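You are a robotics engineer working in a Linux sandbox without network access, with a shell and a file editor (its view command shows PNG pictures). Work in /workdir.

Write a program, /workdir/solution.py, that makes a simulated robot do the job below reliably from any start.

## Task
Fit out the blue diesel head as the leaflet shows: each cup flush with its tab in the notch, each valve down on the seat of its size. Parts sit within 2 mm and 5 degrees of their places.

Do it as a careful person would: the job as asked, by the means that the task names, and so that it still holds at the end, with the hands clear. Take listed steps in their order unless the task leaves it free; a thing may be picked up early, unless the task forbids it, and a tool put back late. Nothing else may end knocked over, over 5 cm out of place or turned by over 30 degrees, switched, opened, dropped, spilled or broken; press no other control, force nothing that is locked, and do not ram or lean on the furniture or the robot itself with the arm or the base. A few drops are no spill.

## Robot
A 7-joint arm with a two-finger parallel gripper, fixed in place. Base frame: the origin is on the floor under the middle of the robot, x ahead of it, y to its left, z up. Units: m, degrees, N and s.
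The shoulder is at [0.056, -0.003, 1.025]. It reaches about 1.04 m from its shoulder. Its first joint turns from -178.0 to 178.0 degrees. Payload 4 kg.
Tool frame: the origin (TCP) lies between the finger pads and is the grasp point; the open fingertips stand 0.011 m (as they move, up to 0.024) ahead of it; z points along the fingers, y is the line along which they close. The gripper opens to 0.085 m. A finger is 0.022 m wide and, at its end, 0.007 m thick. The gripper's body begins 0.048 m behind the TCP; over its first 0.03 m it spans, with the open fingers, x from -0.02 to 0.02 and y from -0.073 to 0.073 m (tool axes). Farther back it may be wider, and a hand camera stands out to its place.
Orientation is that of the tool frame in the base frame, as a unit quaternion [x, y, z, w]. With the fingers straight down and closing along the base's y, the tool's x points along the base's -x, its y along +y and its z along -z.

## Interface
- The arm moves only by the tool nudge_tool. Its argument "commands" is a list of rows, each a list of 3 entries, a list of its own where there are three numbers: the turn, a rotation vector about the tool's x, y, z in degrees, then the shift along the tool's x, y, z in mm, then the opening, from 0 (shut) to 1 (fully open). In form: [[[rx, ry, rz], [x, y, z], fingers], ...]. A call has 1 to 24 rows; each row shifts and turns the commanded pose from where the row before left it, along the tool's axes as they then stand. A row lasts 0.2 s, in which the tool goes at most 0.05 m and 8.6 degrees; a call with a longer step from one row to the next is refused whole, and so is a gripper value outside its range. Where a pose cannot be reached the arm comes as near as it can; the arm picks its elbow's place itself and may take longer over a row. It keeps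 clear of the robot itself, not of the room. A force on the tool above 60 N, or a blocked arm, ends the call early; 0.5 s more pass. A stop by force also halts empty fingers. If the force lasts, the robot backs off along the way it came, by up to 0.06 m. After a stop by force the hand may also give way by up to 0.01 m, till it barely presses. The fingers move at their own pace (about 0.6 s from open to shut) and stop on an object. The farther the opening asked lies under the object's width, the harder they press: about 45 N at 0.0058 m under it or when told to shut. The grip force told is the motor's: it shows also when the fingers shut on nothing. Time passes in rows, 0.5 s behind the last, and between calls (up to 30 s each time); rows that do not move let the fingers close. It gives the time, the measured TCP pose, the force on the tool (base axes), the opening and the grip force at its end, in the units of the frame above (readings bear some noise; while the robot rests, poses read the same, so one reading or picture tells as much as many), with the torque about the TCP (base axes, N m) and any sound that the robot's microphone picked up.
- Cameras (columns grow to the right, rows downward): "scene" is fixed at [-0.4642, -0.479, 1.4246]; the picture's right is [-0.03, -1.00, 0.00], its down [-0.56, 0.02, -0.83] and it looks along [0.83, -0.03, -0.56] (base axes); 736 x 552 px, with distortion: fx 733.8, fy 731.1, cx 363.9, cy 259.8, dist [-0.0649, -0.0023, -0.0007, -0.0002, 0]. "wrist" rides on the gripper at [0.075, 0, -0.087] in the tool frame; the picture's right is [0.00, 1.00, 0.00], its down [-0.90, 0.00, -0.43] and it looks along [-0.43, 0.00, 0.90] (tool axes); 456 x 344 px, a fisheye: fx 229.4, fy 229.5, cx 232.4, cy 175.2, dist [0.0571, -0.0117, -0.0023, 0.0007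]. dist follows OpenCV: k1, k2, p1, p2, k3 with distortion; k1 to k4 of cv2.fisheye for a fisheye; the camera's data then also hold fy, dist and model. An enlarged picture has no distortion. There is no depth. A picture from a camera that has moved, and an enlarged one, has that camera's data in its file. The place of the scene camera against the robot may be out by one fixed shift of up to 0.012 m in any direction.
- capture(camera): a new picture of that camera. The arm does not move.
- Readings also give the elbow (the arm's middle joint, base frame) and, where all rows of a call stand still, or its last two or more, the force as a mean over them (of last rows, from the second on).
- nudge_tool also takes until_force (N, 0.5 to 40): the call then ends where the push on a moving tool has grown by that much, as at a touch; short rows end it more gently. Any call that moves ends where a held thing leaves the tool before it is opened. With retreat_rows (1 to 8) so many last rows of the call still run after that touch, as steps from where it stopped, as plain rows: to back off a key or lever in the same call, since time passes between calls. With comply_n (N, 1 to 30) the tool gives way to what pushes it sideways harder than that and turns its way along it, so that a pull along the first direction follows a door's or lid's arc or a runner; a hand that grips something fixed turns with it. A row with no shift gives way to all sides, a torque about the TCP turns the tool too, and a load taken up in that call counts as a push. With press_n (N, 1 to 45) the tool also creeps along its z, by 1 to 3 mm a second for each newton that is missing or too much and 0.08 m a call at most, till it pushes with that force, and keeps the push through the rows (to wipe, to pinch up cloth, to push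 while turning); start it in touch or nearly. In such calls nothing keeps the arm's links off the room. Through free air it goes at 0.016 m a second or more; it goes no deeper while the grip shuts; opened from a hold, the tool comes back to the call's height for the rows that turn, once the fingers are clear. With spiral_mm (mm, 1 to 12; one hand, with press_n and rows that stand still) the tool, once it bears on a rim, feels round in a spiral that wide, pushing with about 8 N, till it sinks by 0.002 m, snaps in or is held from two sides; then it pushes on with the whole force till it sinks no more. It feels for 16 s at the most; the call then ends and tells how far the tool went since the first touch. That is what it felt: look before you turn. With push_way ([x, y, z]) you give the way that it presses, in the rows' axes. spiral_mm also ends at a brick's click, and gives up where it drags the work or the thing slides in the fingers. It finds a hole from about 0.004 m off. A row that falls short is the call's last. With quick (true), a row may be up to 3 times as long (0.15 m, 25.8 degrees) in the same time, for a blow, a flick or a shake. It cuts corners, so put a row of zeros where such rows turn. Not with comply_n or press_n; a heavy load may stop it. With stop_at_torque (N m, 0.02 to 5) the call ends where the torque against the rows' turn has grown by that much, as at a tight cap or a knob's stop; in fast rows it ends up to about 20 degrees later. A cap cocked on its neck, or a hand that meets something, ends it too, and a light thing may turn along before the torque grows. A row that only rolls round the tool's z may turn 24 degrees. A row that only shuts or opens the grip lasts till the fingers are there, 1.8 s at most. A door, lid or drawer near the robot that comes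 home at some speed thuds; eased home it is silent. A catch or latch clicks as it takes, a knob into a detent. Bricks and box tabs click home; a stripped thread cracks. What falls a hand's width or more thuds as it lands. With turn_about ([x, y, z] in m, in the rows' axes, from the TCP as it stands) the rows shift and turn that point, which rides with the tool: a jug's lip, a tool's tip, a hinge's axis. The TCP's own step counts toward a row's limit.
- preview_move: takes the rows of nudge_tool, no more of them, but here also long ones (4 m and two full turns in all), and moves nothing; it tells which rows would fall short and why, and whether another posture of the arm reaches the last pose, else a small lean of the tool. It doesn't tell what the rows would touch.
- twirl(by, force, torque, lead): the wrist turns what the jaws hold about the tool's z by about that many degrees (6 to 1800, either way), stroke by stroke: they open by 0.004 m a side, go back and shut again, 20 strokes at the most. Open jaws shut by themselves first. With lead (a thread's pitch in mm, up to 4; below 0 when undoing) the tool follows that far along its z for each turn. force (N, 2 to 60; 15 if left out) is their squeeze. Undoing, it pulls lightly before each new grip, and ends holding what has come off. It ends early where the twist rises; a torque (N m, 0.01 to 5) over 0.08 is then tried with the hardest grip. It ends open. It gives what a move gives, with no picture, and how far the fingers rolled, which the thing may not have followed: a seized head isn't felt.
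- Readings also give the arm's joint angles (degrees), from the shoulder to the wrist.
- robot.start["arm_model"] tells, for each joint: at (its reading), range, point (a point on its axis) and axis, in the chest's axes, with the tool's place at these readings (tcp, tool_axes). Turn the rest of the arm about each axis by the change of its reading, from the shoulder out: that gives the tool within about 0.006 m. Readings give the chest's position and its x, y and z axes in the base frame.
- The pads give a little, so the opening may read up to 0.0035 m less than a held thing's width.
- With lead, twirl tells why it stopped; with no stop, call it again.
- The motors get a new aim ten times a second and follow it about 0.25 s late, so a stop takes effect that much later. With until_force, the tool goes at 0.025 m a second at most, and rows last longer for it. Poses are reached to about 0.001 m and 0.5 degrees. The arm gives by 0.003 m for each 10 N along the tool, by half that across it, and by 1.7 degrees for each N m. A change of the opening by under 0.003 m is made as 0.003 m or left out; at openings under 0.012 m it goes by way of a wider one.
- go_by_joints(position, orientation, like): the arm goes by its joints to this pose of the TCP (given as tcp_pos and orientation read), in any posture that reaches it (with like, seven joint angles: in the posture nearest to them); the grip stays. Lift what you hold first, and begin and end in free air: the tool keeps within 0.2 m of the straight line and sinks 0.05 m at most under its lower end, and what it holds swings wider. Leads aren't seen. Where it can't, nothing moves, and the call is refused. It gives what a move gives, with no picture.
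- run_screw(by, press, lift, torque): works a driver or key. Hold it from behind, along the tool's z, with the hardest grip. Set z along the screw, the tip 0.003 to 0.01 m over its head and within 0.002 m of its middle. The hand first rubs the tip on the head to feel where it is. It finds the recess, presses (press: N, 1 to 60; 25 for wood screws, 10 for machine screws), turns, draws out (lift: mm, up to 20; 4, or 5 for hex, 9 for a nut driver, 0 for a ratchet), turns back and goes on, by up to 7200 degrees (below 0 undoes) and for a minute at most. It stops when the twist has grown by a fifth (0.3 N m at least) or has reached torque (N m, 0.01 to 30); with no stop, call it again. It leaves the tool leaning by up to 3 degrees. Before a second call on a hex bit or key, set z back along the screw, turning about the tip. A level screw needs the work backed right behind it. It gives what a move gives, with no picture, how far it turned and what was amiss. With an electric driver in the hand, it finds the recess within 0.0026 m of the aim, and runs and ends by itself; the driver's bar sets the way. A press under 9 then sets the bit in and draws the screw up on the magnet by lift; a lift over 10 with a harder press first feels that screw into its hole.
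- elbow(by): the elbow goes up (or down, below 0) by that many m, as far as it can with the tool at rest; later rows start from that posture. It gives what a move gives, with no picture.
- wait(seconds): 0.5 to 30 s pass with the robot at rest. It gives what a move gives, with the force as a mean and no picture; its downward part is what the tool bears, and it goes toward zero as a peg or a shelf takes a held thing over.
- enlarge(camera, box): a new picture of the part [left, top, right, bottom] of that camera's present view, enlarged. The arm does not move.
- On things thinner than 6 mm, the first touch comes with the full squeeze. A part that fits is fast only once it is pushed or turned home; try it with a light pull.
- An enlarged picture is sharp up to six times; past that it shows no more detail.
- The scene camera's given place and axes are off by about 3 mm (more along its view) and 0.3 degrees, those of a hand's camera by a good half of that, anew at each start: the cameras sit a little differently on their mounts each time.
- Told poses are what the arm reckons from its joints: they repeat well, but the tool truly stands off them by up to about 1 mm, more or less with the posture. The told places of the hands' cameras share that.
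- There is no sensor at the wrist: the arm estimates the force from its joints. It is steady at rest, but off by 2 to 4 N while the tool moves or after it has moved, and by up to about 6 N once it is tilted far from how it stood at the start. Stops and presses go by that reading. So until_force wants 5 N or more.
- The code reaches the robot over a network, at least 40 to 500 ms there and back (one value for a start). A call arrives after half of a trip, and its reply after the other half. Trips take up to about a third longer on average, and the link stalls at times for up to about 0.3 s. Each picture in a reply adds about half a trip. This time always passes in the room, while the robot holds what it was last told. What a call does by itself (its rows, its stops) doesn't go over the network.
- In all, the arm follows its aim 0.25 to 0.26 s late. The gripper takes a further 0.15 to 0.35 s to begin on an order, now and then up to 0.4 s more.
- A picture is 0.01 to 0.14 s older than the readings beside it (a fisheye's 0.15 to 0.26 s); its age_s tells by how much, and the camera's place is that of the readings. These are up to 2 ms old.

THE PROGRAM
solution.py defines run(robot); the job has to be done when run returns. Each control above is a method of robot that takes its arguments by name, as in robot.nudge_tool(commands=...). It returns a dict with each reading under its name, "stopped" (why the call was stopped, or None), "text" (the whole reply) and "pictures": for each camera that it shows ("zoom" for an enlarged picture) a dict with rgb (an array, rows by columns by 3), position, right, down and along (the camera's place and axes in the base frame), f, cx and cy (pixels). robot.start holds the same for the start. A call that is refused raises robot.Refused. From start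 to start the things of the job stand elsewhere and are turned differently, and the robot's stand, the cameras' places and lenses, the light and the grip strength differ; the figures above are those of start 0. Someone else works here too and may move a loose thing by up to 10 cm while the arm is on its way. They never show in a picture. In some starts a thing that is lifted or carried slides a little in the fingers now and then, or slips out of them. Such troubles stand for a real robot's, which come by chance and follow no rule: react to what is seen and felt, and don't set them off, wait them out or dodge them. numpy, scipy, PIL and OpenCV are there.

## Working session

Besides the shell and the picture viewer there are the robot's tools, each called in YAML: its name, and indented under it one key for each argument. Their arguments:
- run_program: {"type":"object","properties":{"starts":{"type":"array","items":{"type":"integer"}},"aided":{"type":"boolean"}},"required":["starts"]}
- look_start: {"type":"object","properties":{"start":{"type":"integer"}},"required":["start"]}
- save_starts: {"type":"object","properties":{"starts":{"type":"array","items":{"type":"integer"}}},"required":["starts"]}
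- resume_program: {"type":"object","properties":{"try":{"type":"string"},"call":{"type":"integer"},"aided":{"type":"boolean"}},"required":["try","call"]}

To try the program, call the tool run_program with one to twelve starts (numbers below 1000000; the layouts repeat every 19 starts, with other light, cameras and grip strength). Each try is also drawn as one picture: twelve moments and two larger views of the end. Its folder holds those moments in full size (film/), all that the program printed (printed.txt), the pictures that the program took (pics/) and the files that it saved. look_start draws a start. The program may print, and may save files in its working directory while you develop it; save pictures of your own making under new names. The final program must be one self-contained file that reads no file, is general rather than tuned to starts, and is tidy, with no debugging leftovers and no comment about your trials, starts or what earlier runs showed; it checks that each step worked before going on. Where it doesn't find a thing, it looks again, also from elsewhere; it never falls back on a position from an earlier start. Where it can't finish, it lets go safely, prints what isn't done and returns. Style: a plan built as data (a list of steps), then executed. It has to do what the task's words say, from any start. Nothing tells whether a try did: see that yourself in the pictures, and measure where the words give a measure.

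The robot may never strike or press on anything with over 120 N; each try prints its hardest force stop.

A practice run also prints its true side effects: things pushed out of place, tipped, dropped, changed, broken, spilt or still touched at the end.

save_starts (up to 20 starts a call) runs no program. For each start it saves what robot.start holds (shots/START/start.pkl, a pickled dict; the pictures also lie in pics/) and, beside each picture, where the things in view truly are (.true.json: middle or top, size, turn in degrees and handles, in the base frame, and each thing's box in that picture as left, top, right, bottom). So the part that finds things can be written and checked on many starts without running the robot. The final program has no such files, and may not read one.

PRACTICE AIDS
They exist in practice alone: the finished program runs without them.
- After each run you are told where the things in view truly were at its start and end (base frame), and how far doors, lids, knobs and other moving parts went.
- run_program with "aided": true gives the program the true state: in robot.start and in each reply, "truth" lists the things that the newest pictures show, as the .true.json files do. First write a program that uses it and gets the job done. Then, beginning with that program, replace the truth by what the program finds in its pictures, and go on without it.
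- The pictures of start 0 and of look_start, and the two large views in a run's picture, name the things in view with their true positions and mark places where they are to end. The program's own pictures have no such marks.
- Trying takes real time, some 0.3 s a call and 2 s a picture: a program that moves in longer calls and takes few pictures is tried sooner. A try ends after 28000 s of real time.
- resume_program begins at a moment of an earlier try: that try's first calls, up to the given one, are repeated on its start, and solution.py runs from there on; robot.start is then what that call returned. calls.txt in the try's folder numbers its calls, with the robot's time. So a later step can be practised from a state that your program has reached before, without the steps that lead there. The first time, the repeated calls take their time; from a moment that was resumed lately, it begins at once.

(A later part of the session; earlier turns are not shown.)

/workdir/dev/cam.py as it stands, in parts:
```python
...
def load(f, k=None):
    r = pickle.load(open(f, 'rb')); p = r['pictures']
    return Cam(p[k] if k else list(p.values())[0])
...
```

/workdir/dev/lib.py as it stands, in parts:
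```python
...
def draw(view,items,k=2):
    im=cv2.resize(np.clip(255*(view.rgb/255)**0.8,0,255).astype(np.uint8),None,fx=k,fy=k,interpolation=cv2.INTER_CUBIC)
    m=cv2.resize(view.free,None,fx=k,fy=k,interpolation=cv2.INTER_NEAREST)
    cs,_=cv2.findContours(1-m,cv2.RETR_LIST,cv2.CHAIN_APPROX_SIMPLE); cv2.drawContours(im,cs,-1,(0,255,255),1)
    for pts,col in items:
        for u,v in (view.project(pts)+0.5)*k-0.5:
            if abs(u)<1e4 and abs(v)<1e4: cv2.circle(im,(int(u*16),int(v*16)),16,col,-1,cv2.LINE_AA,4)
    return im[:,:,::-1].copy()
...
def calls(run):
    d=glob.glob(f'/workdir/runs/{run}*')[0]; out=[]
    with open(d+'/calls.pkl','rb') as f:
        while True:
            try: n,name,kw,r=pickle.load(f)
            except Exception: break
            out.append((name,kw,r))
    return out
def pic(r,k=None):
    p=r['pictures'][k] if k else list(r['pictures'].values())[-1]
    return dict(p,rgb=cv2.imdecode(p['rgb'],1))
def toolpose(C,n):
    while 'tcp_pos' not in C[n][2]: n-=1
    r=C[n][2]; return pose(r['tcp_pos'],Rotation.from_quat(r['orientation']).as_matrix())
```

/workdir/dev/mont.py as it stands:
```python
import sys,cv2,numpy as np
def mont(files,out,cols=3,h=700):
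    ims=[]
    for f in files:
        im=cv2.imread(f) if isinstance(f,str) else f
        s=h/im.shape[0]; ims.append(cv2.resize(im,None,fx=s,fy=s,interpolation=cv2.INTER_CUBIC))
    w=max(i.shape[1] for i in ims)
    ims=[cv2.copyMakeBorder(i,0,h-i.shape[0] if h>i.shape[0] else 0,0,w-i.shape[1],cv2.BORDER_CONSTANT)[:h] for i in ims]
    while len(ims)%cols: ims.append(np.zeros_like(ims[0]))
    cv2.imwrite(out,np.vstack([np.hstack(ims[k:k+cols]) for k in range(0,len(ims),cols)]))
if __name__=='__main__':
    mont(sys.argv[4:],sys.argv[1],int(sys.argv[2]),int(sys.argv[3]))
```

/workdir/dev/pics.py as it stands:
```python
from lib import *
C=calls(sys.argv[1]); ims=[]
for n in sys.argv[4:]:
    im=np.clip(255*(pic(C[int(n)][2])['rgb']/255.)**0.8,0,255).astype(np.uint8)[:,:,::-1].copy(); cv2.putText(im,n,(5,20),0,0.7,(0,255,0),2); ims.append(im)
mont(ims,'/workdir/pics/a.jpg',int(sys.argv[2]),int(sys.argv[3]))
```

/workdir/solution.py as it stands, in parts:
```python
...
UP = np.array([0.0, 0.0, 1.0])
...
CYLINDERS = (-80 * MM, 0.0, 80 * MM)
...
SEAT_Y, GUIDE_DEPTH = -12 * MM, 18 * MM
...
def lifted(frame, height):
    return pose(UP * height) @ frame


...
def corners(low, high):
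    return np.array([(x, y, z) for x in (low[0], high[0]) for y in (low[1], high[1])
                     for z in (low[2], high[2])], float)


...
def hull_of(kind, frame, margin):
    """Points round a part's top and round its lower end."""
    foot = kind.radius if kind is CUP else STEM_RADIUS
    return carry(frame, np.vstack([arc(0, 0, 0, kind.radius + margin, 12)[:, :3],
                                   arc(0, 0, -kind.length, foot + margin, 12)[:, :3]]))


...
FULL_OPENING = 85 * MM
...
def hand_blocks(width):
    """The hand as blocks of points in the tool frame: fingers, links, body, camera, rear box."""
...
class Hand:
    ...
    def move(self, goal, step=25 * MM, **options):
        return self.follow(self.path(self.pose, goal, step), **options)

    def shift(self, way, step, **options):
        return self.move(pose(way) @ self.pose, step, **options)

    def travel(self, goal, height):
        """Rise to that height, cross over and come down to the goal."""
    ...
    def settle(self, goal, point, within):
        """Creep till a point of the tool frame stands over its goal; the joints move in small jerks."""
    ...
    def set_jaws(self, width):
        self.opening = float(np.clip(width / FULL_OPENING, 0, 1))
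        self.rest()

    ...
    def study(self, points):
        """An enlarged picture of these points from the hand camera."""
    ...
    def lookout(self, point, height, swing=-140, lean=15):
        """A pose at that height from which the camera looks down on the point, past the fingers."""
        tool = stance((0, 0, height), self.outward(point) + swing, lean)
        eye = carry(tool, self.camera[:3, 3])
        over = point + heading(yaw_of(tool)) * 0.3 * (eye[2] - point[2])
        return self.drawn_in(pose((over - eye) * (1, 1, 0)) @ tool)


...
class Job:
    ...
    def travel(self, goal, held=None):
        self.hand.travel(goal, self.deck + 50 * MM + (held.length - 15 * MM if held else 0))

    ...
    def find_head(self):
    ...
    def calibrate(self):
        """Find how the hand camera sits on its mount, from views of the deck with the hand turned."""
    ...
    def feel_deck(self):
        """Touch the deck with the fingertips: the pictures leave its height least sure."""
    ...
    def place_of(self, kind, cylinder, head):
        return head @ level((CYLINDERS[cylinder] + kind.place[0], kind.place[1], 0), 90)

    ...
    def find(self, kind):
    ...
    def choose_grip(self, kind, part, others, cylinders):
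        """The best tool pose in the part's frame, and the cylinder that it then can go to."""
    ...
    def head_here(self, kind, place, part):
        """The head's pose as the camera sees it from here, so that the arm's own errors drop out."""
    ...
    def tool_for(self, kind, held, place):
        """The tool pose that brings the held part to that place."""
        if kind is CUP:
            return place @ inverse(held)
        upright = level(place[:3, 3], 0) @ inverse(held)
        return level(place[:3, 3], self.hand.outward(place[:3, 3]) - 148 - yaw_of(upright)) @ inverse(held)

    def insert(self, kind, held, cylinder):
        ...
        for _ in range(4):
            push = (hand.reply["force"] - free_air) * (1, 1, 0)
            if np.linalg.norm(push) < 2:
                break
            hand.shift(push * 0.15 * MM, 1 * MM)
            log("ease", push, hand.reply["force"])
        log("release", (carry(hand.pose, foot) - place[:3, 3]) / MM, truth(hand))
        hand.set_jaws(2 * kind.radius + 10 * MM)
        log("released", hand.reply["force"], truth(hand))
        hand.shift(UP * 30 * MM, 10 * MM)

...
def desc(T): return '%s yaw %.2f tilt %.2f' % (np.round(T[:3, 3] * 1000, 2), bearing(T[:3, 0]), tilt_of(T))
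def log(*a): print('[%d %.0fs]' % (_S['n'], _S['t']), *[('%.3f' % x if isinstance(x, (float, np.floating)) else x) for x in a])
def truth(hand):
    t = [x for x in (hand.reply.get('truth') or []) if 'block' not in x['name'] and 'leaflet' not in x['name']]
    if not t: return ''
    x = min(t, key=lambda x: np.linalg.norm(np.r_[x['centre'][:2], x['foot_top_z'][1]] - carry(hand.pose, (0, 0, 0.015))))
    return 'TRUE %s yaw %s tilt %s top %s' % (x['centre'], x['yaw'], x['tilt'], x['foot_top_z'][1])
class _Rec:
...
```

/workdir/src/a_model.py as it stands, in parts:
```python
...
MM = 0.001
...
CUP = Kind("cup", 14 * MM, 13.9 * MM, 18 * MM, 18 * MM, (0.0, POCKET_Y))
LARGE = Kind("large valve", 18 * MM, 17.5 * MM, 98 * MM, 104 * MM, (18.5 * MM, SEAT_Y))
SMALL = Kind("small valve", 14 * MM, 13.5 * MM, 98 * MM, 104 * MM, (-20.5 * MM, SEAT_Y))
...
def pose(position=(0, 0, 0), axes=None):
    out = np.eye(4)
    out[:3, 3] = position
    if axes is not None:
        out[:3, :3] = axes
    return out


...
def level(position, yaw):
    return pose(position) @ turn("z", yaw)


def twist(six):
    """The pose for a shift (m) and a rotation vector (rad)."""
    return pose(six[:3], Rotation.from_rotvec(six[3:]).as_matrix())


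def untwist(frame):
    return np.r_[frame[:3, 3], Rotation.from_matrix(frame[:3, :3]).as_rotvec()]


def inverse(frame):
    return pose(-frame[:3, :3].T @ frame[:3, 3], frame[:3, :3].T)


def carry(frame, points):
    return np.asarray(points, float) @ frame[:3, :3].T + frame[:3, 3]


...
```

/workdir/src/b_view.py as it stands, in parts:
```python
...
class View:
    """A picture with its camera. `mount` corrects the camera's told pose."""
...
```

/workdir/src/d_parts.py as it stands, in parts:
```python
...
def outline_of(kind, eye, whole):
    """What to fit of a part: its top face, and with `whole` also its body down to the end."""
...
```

View /workdir/pics/a.jpg

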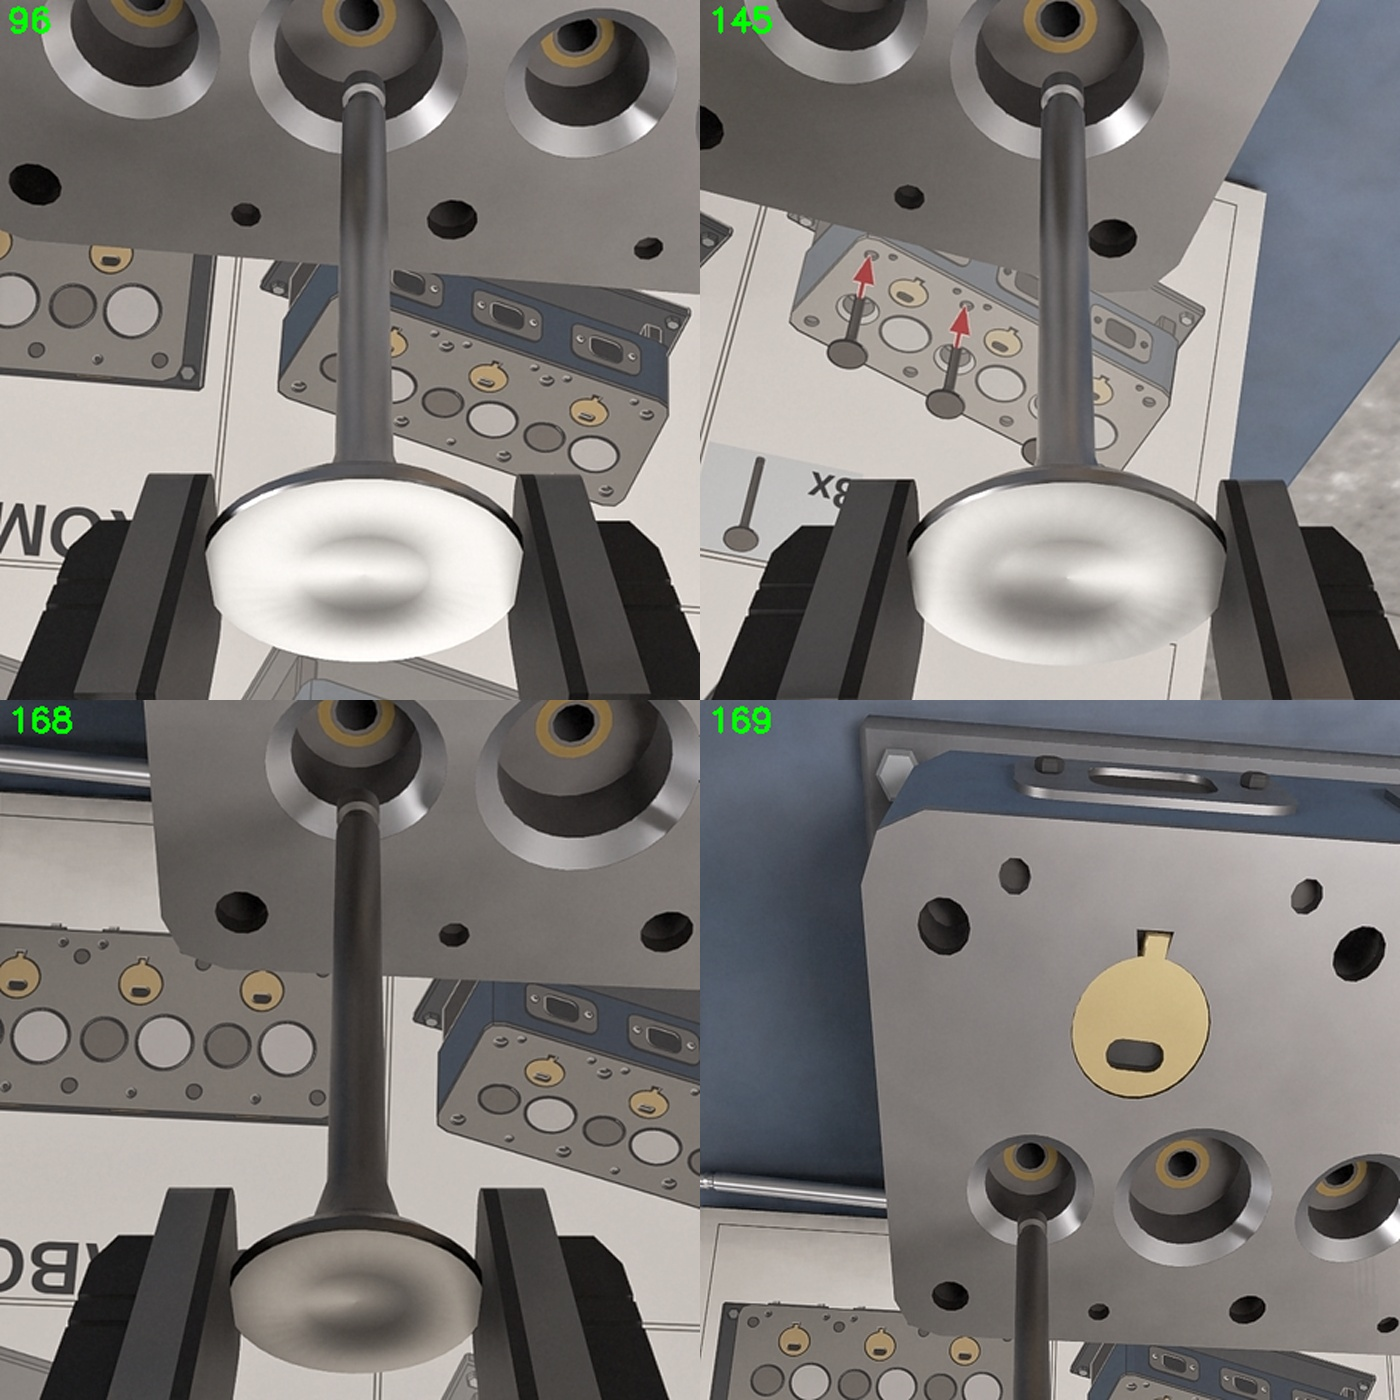

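```bash
cd /workdir; grep -h -E "^\[[0-9]+ [0-9]+s\] (mount|felt|head |gripped|in hand|cal)" runs/008_start[012]/printed.txt | grep -v "head here" | cut -c1-220
```

```text
[2 11s] head [ 325.3  -620.41  854.01] yaw 45.17 tilt 0.29 0.638 0.769
[4 13s] cal [ 326.13 -620.61  853.34] yaw 45.16 tilt 0.29 0.857
[6 16s] cal [ 323.67 -621.09  854.41] yaw 45.12 tilt 0.18 0.819
[8 19s] cal [ 323.16 -623.9   854.32] yaw 45.10 tilt 0.11 0.829
[10 22s] cal [ 324.17 -621.73  854.09] yaw 45.20 tilt 0.09 0.865
[12 26s] cal [ 325.81 -620.08  854.11] yaw 45.18 tilt 0.23 0.833
[12 26s] mount [-1.91  1.36 -0.36] [-0.15 -0.07  0.09] [ 325.7  -622.68  855.24] yaw 45.04 tilt 0.09 [ 0.  -0.  -1.3  1.   0.3  0.2 -0.3  0.1  0.5 -0.3  0.3 -0.6 -0.5  0.6  0.3 -0.1  0.3 -0.9  0.6 -0.9  0.4 -0.3 -0.9  0.
[15 34s] felt -0.339 [0.0, 0.0, 1.8]
[26 53s] gripped 0.028 [-1.8, -1.2, 1.7] [-0.46 -0.44 15.77]
[2 13s] head [ 325.26 -621.92  857.26] yaw 44.91 tilt 0.27 0.639 0.695
[4 15s] cal [ 325.39 -621.56  857.54] yaw 44.88 tilt 0.22 0.867
[6 18s] cal [ 326.74 -622.26  857.89] yaw 44.85 tilt 0.18 0.822
[8 22s] cal [ 327.47 -622.19  858.42] yaw 44.86 tilt 0.30 0.838
[10 25s] cal [ 326.25 -622.63  857.85] yaw 44.90 tilt 0.13 0.865
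[12 29s] cal [ 325.75 -621.69  857.74] yaw 44.86 tilt 0.15 0.835
[12 29s] mount [ 0.81 -0.66  1.23] [-0.24  0.02 -0.12] [ 326.78 -621.5   856.69] yaw 44.98 tilt 0.10 [-0.5  0.1 -0.7  0.7  0.3 -0.   0.9 -0.4  0.  -0.2  0.5 -0.2 -0.1  0.   1.3 -0.7  0.4 -0.  -0.3  0.2 -0.   0.6 -1.   0.
[15 38s] felt -1.793 [-0.2, 1.0, 0.3]
[24 52s] gripped 0.028 [-1.0, -0.2, 1.3] [ 0.02 -0.35 14.44]
[27 58s] in hand cup [-1.09  0.94 16.98] moved [-1.   -1.68 -2.35] [-0.93  1.05 -0.91] 0.776 TRUE [0.248, -0.657, 0.873] yaw -136.0 tilt 0 top 0.882
[45 83s] gripped 0.028 [-0.2, -0.5, -0.2] [ 0.35 -0.29 14.38]
[48 89s] in hand cup [-0.01  1.   16.11] moved [-0.6  -1.3  -1.65] [-0.16  1.59  0.54] 0.692 TRUE [0.306, -0.6, 0.872] yaw -135.0 tilt 0 top 0.881
[70 119s] gripped 0.028 [-0.5, 1.3, -0.3] [-0.49  0.18 14.72]
[73 125s] in hand cup [-2.01  0.69 16.72] moved [-1.15 -1.45 -1.77] [-0.99  1.24 -0.88] 0.779 TRUE [0.362, -0.546, 0.872] yaw -137.0 tilt 0 top 0.881
[93 152s] gripped 0.035 [-0.2, -0.4, 0.7] [-0.36  0.11 16.2 ]
[96 159s] in hand large valve [-2.37  1.06 18.43] moved [ 2.74  0.63 -1.41] [-0.52 -1.13 -0.  ] 0.800 TRUE [0.291, -0.673, 0.912] yaw -174.0 tilt 0 top 0.961
[116 203s] gripped 0.035 [0.9, -0.1, 0.6] [-0.3  -0.24 15.87]
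[119 209s] in hand large valve [-1.83  0.97 18.09] moved [ 2.41  0.71 -1.56] [-0.65 -1.38 -0.  ] 0.808 TRUE [0.346, -0.617, 0.911] yaw -163.0 tilt 1 top 0.96
[142 254s] gripped 0.035 [0.2, 0.1, -0.4] [ 0.02 -0.41 16.28]
[145 260s] in hand large valve [-2.15  1.14 18.07] moved [ 2.78  1.31 -0.94] [-0.77 -0.89 -0.  ] 0.773 TRUE [0.403, -0.559, 0.911] yaw -163.0 tilt 1 top 0.961
[165 303s] gripped 0.028 [0.7, 0.1, -0.6] [ 0.54  0.39 16.19]
[168 310s] in hand small valve [ 2.49  0.99 11.12] moved [-2.83  2.25  4.09] [-1.01 -0.88 -0.  ] 0.559 TRUE [0.265, -0.704, 0.909] yaw -155.0 tilt 0 top 0.959
[2 13s] head [ 325.67 -623.53  857.68] yaw 44.81 tilt 0.34 0.658 0.825
[4 16s] cal [ 325.58 -623.39  858.59] yaw 44.83 tilt 0.23 0.861
[6 19s] cal [ 326.93 -621.96  856.81] yaw 44.82 tilt 0.15 0.828
[8 23s] cal [ 324.77 -619.61  857.36] yaw 44.83 tilt 0.12 0.827
[10 26s] cal [ 326.26 -621.09  857.83] yaw 44.84 tilt 0.14 0.872
[12 30s] cal [ 325.92 -623.8   857.12] yaw 44.89 tilt 0.15 0.833
[12 30s] mount [ 0.06 -2.63 -0.68] [-0.07  0.1   0.08] [ 324.22 -622.01  856.64] yaw 44.84 tilt 0.03 [ 0.   0.4  1.   1.1  0.6  0.4  0.2 -0.6 -0.7 -0.7 -0.3 -0.6 -0.3  0.2  0.7 -0.1  0.1 -0.6  0.1  0.1 -0.4  0.1 -0.1  0.
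[15 40s] felt -1.637 [1.5, 1.7, 0.1]
[24 54s] gripped 0.028 [2.0, 1.5, 1.0] [-0.13 -0.13 15.28]
[27 60s] in hand cup [-2.14 -0.53 18.05] moved [-2.42 -0.1  -2.46] [-0.28  1.59 -0.38] 0.670 TRUE [0.249, -0.659, 0.871] yaw -136.0 tilt 0 top 0.88
[42 88s] gripped 0.028 [2.1, 0.1, -1.1] [-0.1  -0.42 14.96]
[47 103s] in hand cup [-2.03 -1.38 17.38] moved [-1.25  2.1  -2.12] [0.91 0.89 2.99] 0.676 TRUE [0.361, -0.546, 0.872] yaw -134.0 tilt 0 top 0.881
[65 146s] gripped 0.028 [0.5, 2.5, -0.9] [-0.29 -0.23 17.94]
[68 152s] in hand cup [ 0.25  0.91 17.75] moved [0.01 1.19 0.44] [ 0.78 -0.36 -0.47] 0.915 TRUE [0.303, -0.602, 0.872] yaw -135.0 tilt 0 top 0.881
[86 181s] gripped 0.035 [1.2, 1.6, 0.7] [ 0.28  0.29 15.33]
[89 188s] in hand large valve [-2.32 -0.44 17.97] moved [ 3.36 -0.69 -1.58] [-0.03 -1.19 -0.  ] 0.878 TRUE [0.291, -0.675, 0.91] yaw -177.0 tilt 0 top 0.96
```

```bash
cd /workdir/dev; cat > t20.py <<'E'
from lib import *
C=calls('008_start1')
mount=twist(np.r_[np.array([0.81,-0.66,1.23])*MM,np.radians([-0.24,0.02,-0.12])])
st=C[0][2]; cam=inverse(toolpose(C,0))@View(pic(st,'wrist')).told
rise=-1.793*MM
mount=inverse(cam)@pose((0,0,-rise))@cam@mount
print(untwist(mount))
ims=[]
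for n,kind,g,prior in ((27,CUP,24,(0.02,-0.35,14.44)),(96,LARGE,93,(-0.36,0.11,16.2)),(168,SMALL,165,(0.54,0.39,16.19))):
    T=toolpose(C,n); v=View(pic(C[n][2]),mount)
    Tg=toolpose(C,g)
    held=pose(np.array(prior)*MM, Tg[:3,:3].T)
    fr=T@held
    if kind is CUP: fr=level(fr[:3,3],135)
    o=outline_of(kind,v.eye,True)(fr)
    ims.append(draw(v,[(carry(fr,o[:,:3]),(255,0,0))],2))
    print(v.focal,v.centre, {k:x for k,x in pic(C[n][2]).items() if k!='rgb'})
mont(ims,'/workdir/pics/a.jpg',2,912)
E
python3 t20.py
```

```text
[ 0.0008 -0.0014  0.0028 -0.0042  0.0003 -0.0021]
[1144.1 1144.1] [251.3  74.8] {'position': array([ 0.1723, -0.617 ,  0.9727]), 'right': array([ 0.4568,  0.8895, -0.0009]), 'down': array([ 0.7389, -0.3788,  0.5572]), 'along': array([ 0.4953, -0.2554, -0.8304]), 'f': 1144.1, 'cx': 251.3, 'cy': 74.8, 'age_s': 0.165}
[743.9 743.9] [241.3 233.8] {'position': array([ 0.2101, -0.6051,  1.0331]), 'right': array([ 0.6311,  0.7757, -0.0014]), 'down': array([ 0.5443, -0.4416,  0.7133]), 'along': array([ 0.5527, -0.4509, -0.7008]), 'f': 743.9, 'cx': 241.3, 'cy': 233.8, 'age_s': 0.19}
[764.8 764.8] [236.3 242.9] {'position': array([ 0.1852, -0.6313,  1.031 ]), 'right': array([0.6649, 0.7469, 0.0047]), 'down': array([ 0.5186, -0.4661,  0.7167]), 'along': array([ 0.5375, -0.4742, -0.6973]), 'f': 764.8, 'cx': 236.3, 'cy': 242.9, 'age_s': 0.187}
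```

View /workdir/pics/a.jpg

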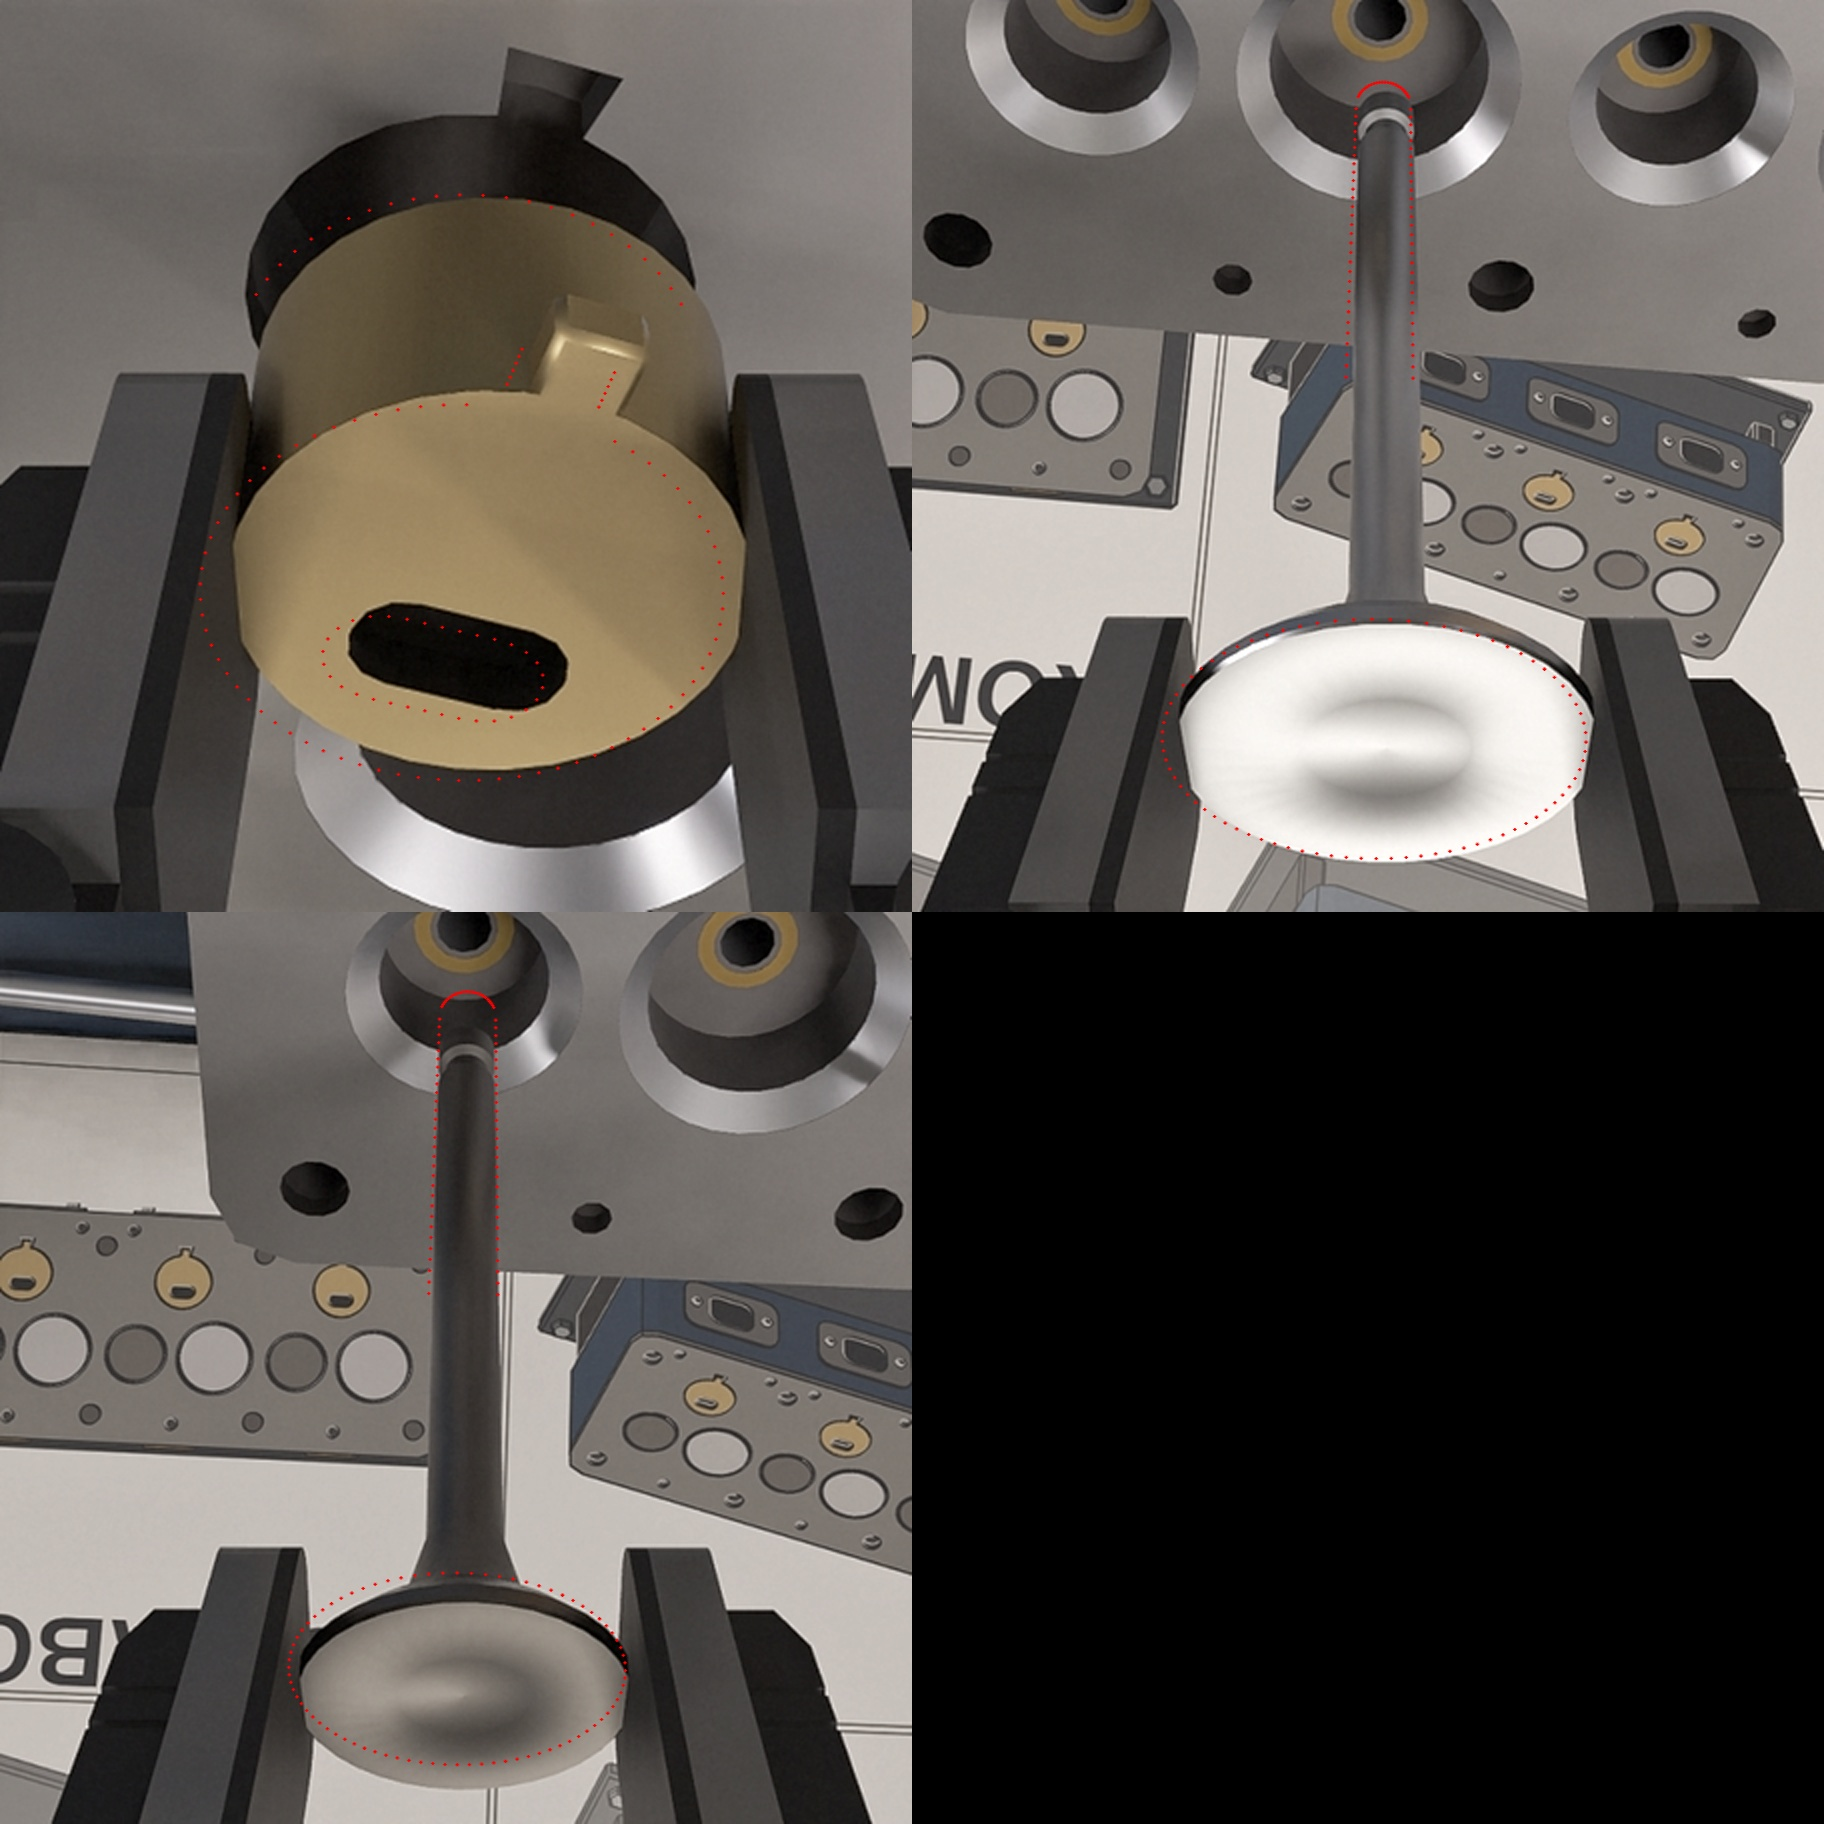

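```bash
cd /workdir; python3 - <<'E'
import json,glob
for f in sorted(glob.glob('shots/1/pics/*scene.true.json')):
    for t in json.load(open(f)) if isinstance(json.load(open(f)),list) else json.load(open(f))['things']:
        print(t)
E
cat > /workdir/dev/exp1.py <<'E'

def run(robot):
    robot = _Rec(robot)
    job = Job(robot); hand = job.hand
    job.find_head(); job.calibrate(); job.feel_deck()
    for kind, cylinder in ((LARGE, 0), (SMALL, 2), (LARGE, 2), (SMALL, 0)):
        part, others = job.find(kind)
        eye = carry(hand.pose @ hand.camera @ hand.mount, (0, 0, 0))
        z = job.bench + kind.stands
        part = level(eye + (part[:3, 3] - eye) * (z - eye[2]) / (part[2, 3] - eye[2]), 0)
        grip, _ = job.choose_grip(kind, part, others, [cylinder])
        grip = grip @ pose((0, 0, 5 * MM))
        hand.opening = (2 * kind.radius + 12 * MM) / FULL_OPENING
        job.travel(lifted(part @ grip, 35 * MM))
        hand.study(hull_of(kind, part, 8 * MM)[:12]); log('hover', desc(part))
        hand.move(lifted(part @ grip, 16 * MM)); hand.move(part @ grip, 3 * MM, until_force=7)
        hand.settle(part @ grip, inverse(grip)[:3, 3], 0.7 * MM)
        held = inverse(hand.pose) @ part
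        hand.set_jaws(0)
        hand.study(hull_of(kind, part, 8 * MM)[:12]); log('gripped', hand.width, hand.reply['force'], held[:3, 3] / MM, truth(hand))
        hand.shift(UP * 45 * MM, 6 * MM)
        place = job.place_of(kind, cylinder, job.head)
        patch = job.head @ level((CYLINDERS[cylinder] + np.sign(kind.place[0]) * 36 * MM, 30 * MM, 0), 90)
        job.travel(lifted(job.tool_for(kind, held, patch), kind.length + 10 * MM), kind)
        hand.study(hull_of(kind, hand.pose @ held, 8 * MM)[:12])
        hand.study(hull_of(kind, hand.pose @ held, 10 * MM)[12:]); log('patch', desc(hand.pose @ held), truth(hand))
        hand.study(hull_of(kind, hand.pose @ held, 10 * MM))
        hand.move(lifted(job.tool_for(kind, held, place), kind.length + 8 * MM), 10 * MM)
        place = job.place_of(kind, cylinder, job.head_here(kind, place, hand.pose @ held))
        home = job.tool_for(kind, held, place)
        foot = carry(held, -UP * kind.length)
        hand.move(lifted(home, kind.length - GUIDE_DEPTH + 3 * MM), 8 * MM)
        hand.settle(lifted(home, kind.length - GUIDE_DEPTH + 2 * MM), foot, 0.4 * MM)
        hand.study(hull_of(kind, hand.pose @ held, 10 * MM)[12:]); log('over', (carry(hand.pose, foot) - place[:3, 3]) / MM, truth(hand))
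        ok = hand.shift(-UP * 10 * MM, 0.7 * MM, until_force=5)
        hand.study(hull_of(kind, hand.pose @ held, 10 * MM)[12:]); log('first', ok, (carry(hand.pose, foot) - place[:3, 3]) / MM, hand.reply['force'], truth(hand))
        if not ok:
            hand.shift(UP * 30 * MM, 6 * MM)
            job.travel(lifted(part @ inverse(held), 42 * MM), kind)
            hand.shift(-UP * 42 * MM, 2 * MM, until_force=6); log('back', truth(hand))
        else:
            room = carry(hand.pose, hand_blocks(hand.width)[0])[:, 2].min() - place[2, 3] - 0.5 * MM
            ok = hand.shift(-UP * room, 3 * MM, until_force=8)
            log('down', ok, room / MM, (carry(hand.pose, foot) - place[:3, 3]) / MM, hand.reply['force'], truth(hand))
        hand.set_jaws(2 * kind.radius + 10 * MM); log('released', truth(hand))
        hand.shift(UP * 30 * MM, 10 * MM)
        hand.study(hull_of(kind, place, 8 * MM)[:12]); log('after', truth(hand))
    job.travel(job.hand.lookout(carry(job.head, (0, 0.0, 0)), job.deck + 0.08))
    hand.study(carry(job.head, corners((-0.13, -0.055, 0), (0.13, 0.055, 0))))
E
cat src/[a-z]_*.py dev/exp1.py > solution.py
```

```text
{'name': 'large intake valve', 'centre': [0.302, -0.47, 0.795], 'size': [0.036, 0.036, 0.098], 'yaw': -142.0, 'tilt': 0, 'foot_top_z': [0.746, 0.844], 'box': [271, 364, 303, 414]}
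{'name': 'small exhaust valve', 'centre': [0.346, -0.436, 0.795], 'size': [0.028, 0.028, 0.098], 'yaw': -142.0, 'tilt': 0, 'foot_top_z': [0.746, 0.844], 'box': [231, 388, 257, 436]}
{'name': 'precombustion cup', 'centre': [0.191, -0.549, 0.749], 'size': [0.028, 0.032, 0.018], 'yaw': -96.0, 'tilt': 0, 'foot_top_z': [0.74, 0.758], 'box': [374, 367, 398, 393]}
{'name': 'large intake valve', 'centre': [0.313, -0.394, 0.795], 'size': [0.036, 0.036, 0.098], 'yaw': -142.0, 'tilt': 0, 'foot_top_z': [0.746, 0.844], 'box': [251, 418, 286, 469]}
{'name': 'small exhaust valve', 'centre': [0.259, -0.504, 0.795], 'size': [0.028, 0.028, 0.098], 'yaw': -142.0, 'tilt': 0, 'foot_top_z': [0.746, 0.844], 'box': [315, 346, 340, 393]}
{'name': 'precombustion cup', 'centre': [0.129, -0.698, 0.749], 'size': [0.028, 0.032, 0.018], 'yaw': -133.0, 'tilt': 0, 'foot_top_z': [0.74, 0.758], 'box': [420, 290, 441, 312]}
{'name': 'large intake valve', 'centre': [0.226, -0.461, 0.795], 'size': [0.036, 0.036, 0.098], 'yaw': -142.0, 'tilt': 0, 'foot_top_z': [0.746, 0.844], 'box': [338, 372, 370, 422]}
{'name': 'small exhaust valve', 'centre': [0.269, -0.427, 0.795], 'size': [0.028, 0.028, 0.098], 'yaw': -142.0, 'tilt': 0, 'foot_top_z': [0.746, 0.844], 'box': [299, 397, 325, 445]}
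{'name': 'precombustion cup', 'centre': [0.135, -0.632, 0.749], 'size': [0.028, 0.032, 0.018], 'yaw': -72.0, 'tilt': 0, 'foot_top_z': [0.74, 0.758], 'box': [416, 323, 440, 347]}
{'name': 'valve block', 'centre': [0.286, -0.449, 0.76], 'size': [0.17, 0.096, 0.04], 'yaw': -142.0, 'tilt': 0, 'foot_top_z': [0.74, 0.78], 'box': [218, 369, 386, 512]}
```

run_program:
  starts: [1,3]
  aided: true

```text
start 1: the program ran to its end; ended at 188 s after 123 calls; force stops 0; side effects: none; picture: runs/009_start1/film.png
truly, at the start (base frame, m): large intake valve middle [0.302, -0.47, 0.795], turned -142.0 degrees; small exhaust valve middle [0.346, -0.436, 0.795], turned -142.0 degrees; precombustion cup middle [0.191, -0.549, 0.749], turned -96.0 degrees; large intake valve middle [0.313, -0.394, 0.795], turned -142.0 degrees; small exhaust valve middle [0.259, -0.504, 0.795], turned -142.0 degrees; precombustion cup middle [0.129, -0.698, 0.749], turned -133.0 degrees; large intake valve middle [0.226, -0.461, 0.795], turned -142.0 degrees; small exhaust valve middle [0.269, -0.427, 0.795], turned -142.0 degrees; precombustion cup middle [0.135, -0.632, 0.749], turned -72.0 degrees; valve block middle [0.286, -0.449, 0.76], turned -142.0 degrees
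truly, at the end (base frame, m): large intake valve middle [0.403, -0.561, 0.806], turned 167.0 degrees; small exhaust valve middle [0.263, -0.702, 0.806], turned -161.0 degrees; precombustion cup middle [0.191, -0.549, 0.749], turned -96.0 degrees; large intake valve middle [0.29, -0.674, 0.806], turned -179.0 degrees; small exhaust valve middle [0.259, -0.504, 0.795], turned -142.0 degrees; precombustion cup middle [0.129, -0.698, 0.749], turned -133.0 degrees; large intake valve middle [0.226, -0.461, 0.795], turned -142.0 degrees; small exhaust valve middle [0.376, -0.589, 0.806], turned -170.0 degrees; precombustion cup middle [0.135, -0.632, 0.749], turned -72.0 degrees; leaflet middle [0.444, -0.767, 0.873], turned -136.0 degrees; valve block middle [0.286, -0.449, 0.76], turned -142.0 degrees; new gear middle [0.066, -0.903, 0.778], turned -135.0 degrees
.806] yaw -170.0 tilt 0 top 0.855
[72 115s] after TRUE [0.376, -0.589, 0.806] yaw -170.0 tilt 0 top 0.855
[74 117s] spot cup [([0.141, -0.633], 0.74)]
[74 117s] spot large valve [([0.304, -0.47], 0.93)]
[74 117s] spot small valve [([0.348, -0.436], 0.86), ([0.261, -0.504], 0.79), ([0.3, -0.471], 0.58)]
[75 117s] measure large valve [ 304.31 -469.64  843.85] yaw -0.00 tilt 0.02 0.935 0.887
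[75 117s] grip (6.430841044785383, np.float64(-162.5221098632053), 20, 0.009895043695278835) 2
[77 122s] hover [ 304.29 -469.63  843.9 ] yaw 0.00 tilt 0.00
[81 127s] gripped 0.035 [0.5, 0.6, -0.4] [ 0.1   0.3  11.03] TRUE [0.303, -0.47, 0.795] yaw -142.0 tilt 0 top 0.844
[85 133s] patch [ 388.   -518.75  963.12] yaw -43.28 tilt 0.50 TRUE [0.386, -0.518, 0.914] yaw 175.0 tilt 0 top 0.963
[88 136s] head here [ 0.52 -0.29  0.27] [ 327.14 -621.8   855.17] yaw 44.97 tilt 0.06 0.883
[90 138s] over [  0.25   0.07 -14.93] TRUE [0.404, -0.56, 0.889] yaw 174.0 tilt 0 top 0.938
[92 142s] first True [ -0.52  -0.05 -23.85] [-0.2, -0.6, 0.1] TRUE [0.403, -0.561, 0.88] yaw 174.0 tilt 0 top 0.929
[93 147s] down True 57.493 [ -0.35  -0.06 -81.03] [0.5, -3.3, 0.5] TRUE [0.403, -0.561, 0.823] yaw 174.0 tilt 1 top 0.872
[94 148s] released TRUE [0.403, -0.561, 0.806] yaw 167.0 tilt 0 top 0.855
[96 150s] after TRUE [0.403, -0.561, 0.806] yaw 167.0 tilt 0 top 0.855
[98 152s] spot cup []
[98 152s] spot large valve []
[98 152s] spot small valve [([0.347, -0.436], 0.83)]
[99 152s] measure small valve [ 347.26 -435.63  845.67] yaw 0.00 tilt 0.21 0.868 1.000
[99 152s] grip (2.0, np.float64(-201.56370912192213), 20, 0.026078218425904468) 0
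[101 156s] hover [ 347.77 -435.78  843.9 ] yaw 0.00 tilt 0.00
[105 161s] gripped 0.028 [0.0, 1.0, -0.6] [-0.04 -0.12 10.75] TRUE [0.346, -0.435, 0.795] yaw -142.0 tilt 1 top 0.844
[109 168s] patch [ 222.93 -681.92  962.81] yaw -22.99 tilt 0.25 TRUE [0.221, -0.681, 0.914] yaw -165.0 tilt 1 top 0.964
[112 170s] head here [ 0.53 -0.48  0.51] [ 327.15 -621.99  855.41] yaw 44.96 tilt 0.06 0.884
[115 173s] over [  0.1   -0.27 -15.72] TRUE [0.262, -0.701, 0.889] yaw -162.0 tilt 1 top 0.938
[117 178s] first True [  0.47  -0.21 -24.34] [-0.5, 1.5, 0.0] TRUE [0.263, -0.701, 0.88] yaw -162.0 tilt 1 top 0.93
[118 182s] down True 56.956 [ -0.05  -0.3  -81.22] [0.6, -0.6, 1.1] TRUE [0.263, -0.702, 0.824] yaw -162.0 tilt 1 top 0.873
[119 184s] released TRUE [0.263, -0.702, 0.806] yaw -161.0 tilt 0 top 0.855
[121 185s] after TRUE [0.263, -0.702, 0.806] yaw -161.0 tilt 0 top 0.855

start 3: the program crashed; ended at 27 s after 12 calls; force stops 0; side effects: none; picture: runs/009_start3/film.png
truly, at the start (base frame, m): large intake valve middle [0.325, -0.438, 0.795], turned -133.0 degrees; small exhaust valve middle [0.362, -0.397, 0.795], turned -133.0 degrees; precombustion cup middle [0.18, -0.526, 0.749], turned -81.0 degrees; large intake valve middle [0.323, -0.361, 0.795], turned -133.0 degrees; small exhaust valve middle [0.287, -0.478, 0.795], turned -133.0 degrees; precombustion cup middle [0.119, -0.568, 0.749], turned -144.0 degrees; large intake valve middle [0.248, -0.441, 0.795], turned -133.0 degrees; small exhaust valve middle [0.285, -0.401, 0.795], turned -133.0 degrees; precombustion cup middle [0.097, -0.677, 0.749], turned -42.0 degrees; valve block middle [0.305, -0.419, 0.76], turned -133.0 degrees
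truly, at the end (base frame, m): large intake valve middle [0.325, -0.438, 0.795], turned -133.0 degrees; small exhaust valve middle [0.362, -0.397, 0.795], turned -133.0 degrees; precombustion cup middle [0.18, -0.526, 0.749], turned -81.0 degrees; large intake valve middle [0.323, -0.361, 0.795], turned -133.0 degrees; small exhaust valve middle [0.287, -0.478, 0.795], turned -133.0 degrees; precombustion cup middle [0.119, -0.568, 0.749], turned -144.0 degrees; large intake valve middle [0.248, -0.441, 0.795], turned -133.0 degrees; small exhaust valve middle [0.285, -0.401, 0.795], turned -133.0 degrees; precombustion cup middle [0.097, -0.677, 0.749], turned -42.0 degrees; leaflet middle [0.485, -0.724, 0.873], turned -136.0 degrees; valve block middle [0.305, -0.419, 0.76], turned -133.0 degrees; new gear middle [0.066, -0.903, 0.778], turned -135.0 degrees
[0 0s] spot cup [([0.099, -0.671], 0.92), ([0.183, -0.521], 0.91), ([0.121, -0.563], 0.91), ([-0.072, -0.8], 0.72), ([0.024, -0.972], 0.66)]
[0 0s] spot large valve [([0.325, -0.433], 0.89), ([0.248, -0.436], 0.89), ([0.324, -0.355], 0.85), ([0.071, -0.57], 0.75), ([0.05, -0.667], 0.69), ([0.128, -0.531], 0.69)]
[0 0s] spot small valve [([0.075, -0.57], 0.9), ([0.132, -0.53], 0.89), ([0.055, -0.668], 0.88), ([0.286, -0.395], 0.78), ([0.288, -0.474], 0.75), ([0.604, -0.332], 0.55)]
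[2 10s] head [ 326.18 -622.68  855.82] yaw 45.26 tilt 0.31 0.668 0.479
[4 12s] cal [ 326.91 -623.25  855.64] yaw 45.05 tilt 0.26 0.576
[6 16s] cal [ 326.32 -621.39  855.55] yaw 45.11 tilt 0.93 0.601
[8 19s] cal [ 323.87 -620.29  855.24] yaw 45.16 tilt 0.16 0.523
[10 22s] cal [ 325.98 -621.26  856.14] yaw 45.24 tilt 0.68 0.576
[12 26s] cal [ 326.64 -623.76  855.69] yaw 44.93 tilt 0.42 0.602
Traceback (most recent call last):
  File "solution.py", line 945, in run
    job.find_head(); job.calibrate(); job.feel_deck()
                     ~~~~~~~~~~~~~^^
  File "solution.py", line 630, in calibrate
    raise Trouble("the deck could not be measured")
<run_path>.Trouble: the deck could not be measured
```

```bash
cd /workdir/dev; grep -v spot ../runs/009_start1/printed.txt | cut -c1-200 | sed -n 8,30p; python3 pics.py 009_start3 3 500 2 4 6 8 10 12; cp ../pics/a.jpg ../pics/b.jpg; python3 pics.py 009_start1 4 456 77 81 84 85 86 90 92 96 101 105 108 109 110 115 117 121
```

```text
[15 36s] felt -1.550 [-0.2, 0.0, 0.8]
[19 40s] measure large valve [ 314.58 -393.03  844.33] yaw 0.00 tilt 0.43 0.925 0.950
[19 40s] grip (17.56527568488106, np.float64(-187.06232869868222), 20, 0.008054714752406227) 0
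[21 44s] hover [ 314.71 -393.09  843.9 ] yaw 0.00 tilt 0.00
[25 49s] gripped 0.034 [-0.4, 0.3, -0.9] [ 0.39 -0.25 11.12] TRUE [0.313, -0.393, 0.795] yaw -142.0 tilt 1 top 0.844
[29 56s] patch [ 273.75 -632.16  962.01] yaw -32.17 tilt 0.13 TRUE [0.272, -0.631, 0.913] yaw -174.0 tilt 1 top 0.962
[32 58s] head here [ 0.52 -0.61  0.14] [ 327.14 -622.12  855.04] yaw 44.96 tilt 0.05 0.866
[38 65s] over [ -0.08  -0.65 -16.73] TRUE [0.29, -0.674, 0.887] yaw -174.0 tilt 1 top 0.936
[40 69s] first True [ -0.3   -0.55 -25.75] [1.3, 0.3, -0.3] TRUE [0.29, -0.674, 0.878] yaw -174.0 tilt 1 top 0.927
[41 74s] down True 56.192 [ -0.5   -0.85 -82.65] [-0.2, -0.5, 0.0] TRUE [0.29, -0.674, 0.821] yaw -174.0 tilt 1 top 0.871
[42 75s] released TRUE [0.29, -0.674, 0.806] yaw -179.0 tilt 0 top 0.855
[44 77s] after TRUE [0.29, -0.674, 0.806] yaw -179.0 tilt 0 top 0.855
[47 80s] measure small valve [ 270.52 -426.58  846.75] yaw 0.00 tilt 0.69 0.876 0.800
[47 80s] grip (28.768153228011965, np.float64(-193.67555463769867), 20, 0.0068262051424498905) 2
[49 83s] hover [ 271.34 -427.06  843.9 ] yaw 0.00 tilt 0.00
[53 88s] gripped 0.027 [-0.2, -0.2, 0.1] [ 0.04  0.16 10.82] TRUE [0.269, -0.427, 0.795] yaw -142.0 tilt 0 top 0.844
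[57 94s] patch [ 336.02 -569.82  962.7 ] yaw -18.39 tilt 0.10 TRUE [0.334, -0.569, 0.913] yaw -161.0 tilt 0 top 0.962
[60 97s] head here [ 0.42 -0.5   0.38] [ 327.04 -622.    855.28] yaw 44.95 tilt 0.07 0.865
[66 103s] over [ -0.5   -0.54 -16.39] TRUE [0.375, -0.589, 0.888] yaw -158.0 tilt 0 top 0.937
[68 107s] first True [  0.2   -0.24 -25.99] [-0.3, 0.3, 1.1] TRUE [0.376, -0.588, 0.878] yaw -158.0 tilt 0 top 0.927
[69 112s] down True 55.375 [  0.1   -0.2  -78.99] [1.7, 0.9, 0.9] TRUE [0.376, -0.589, 0.825] yaw -158.0 tilt 1 top 0.874
[70 114s] released TRUE [0.376, -0.589, 0.806] yaw -170.0 tilt 0 top 0.855
[72 115s] after TRUE [0.376, -0.589, 0.806] yaw -170.0 tilt 0 top 0.855
```

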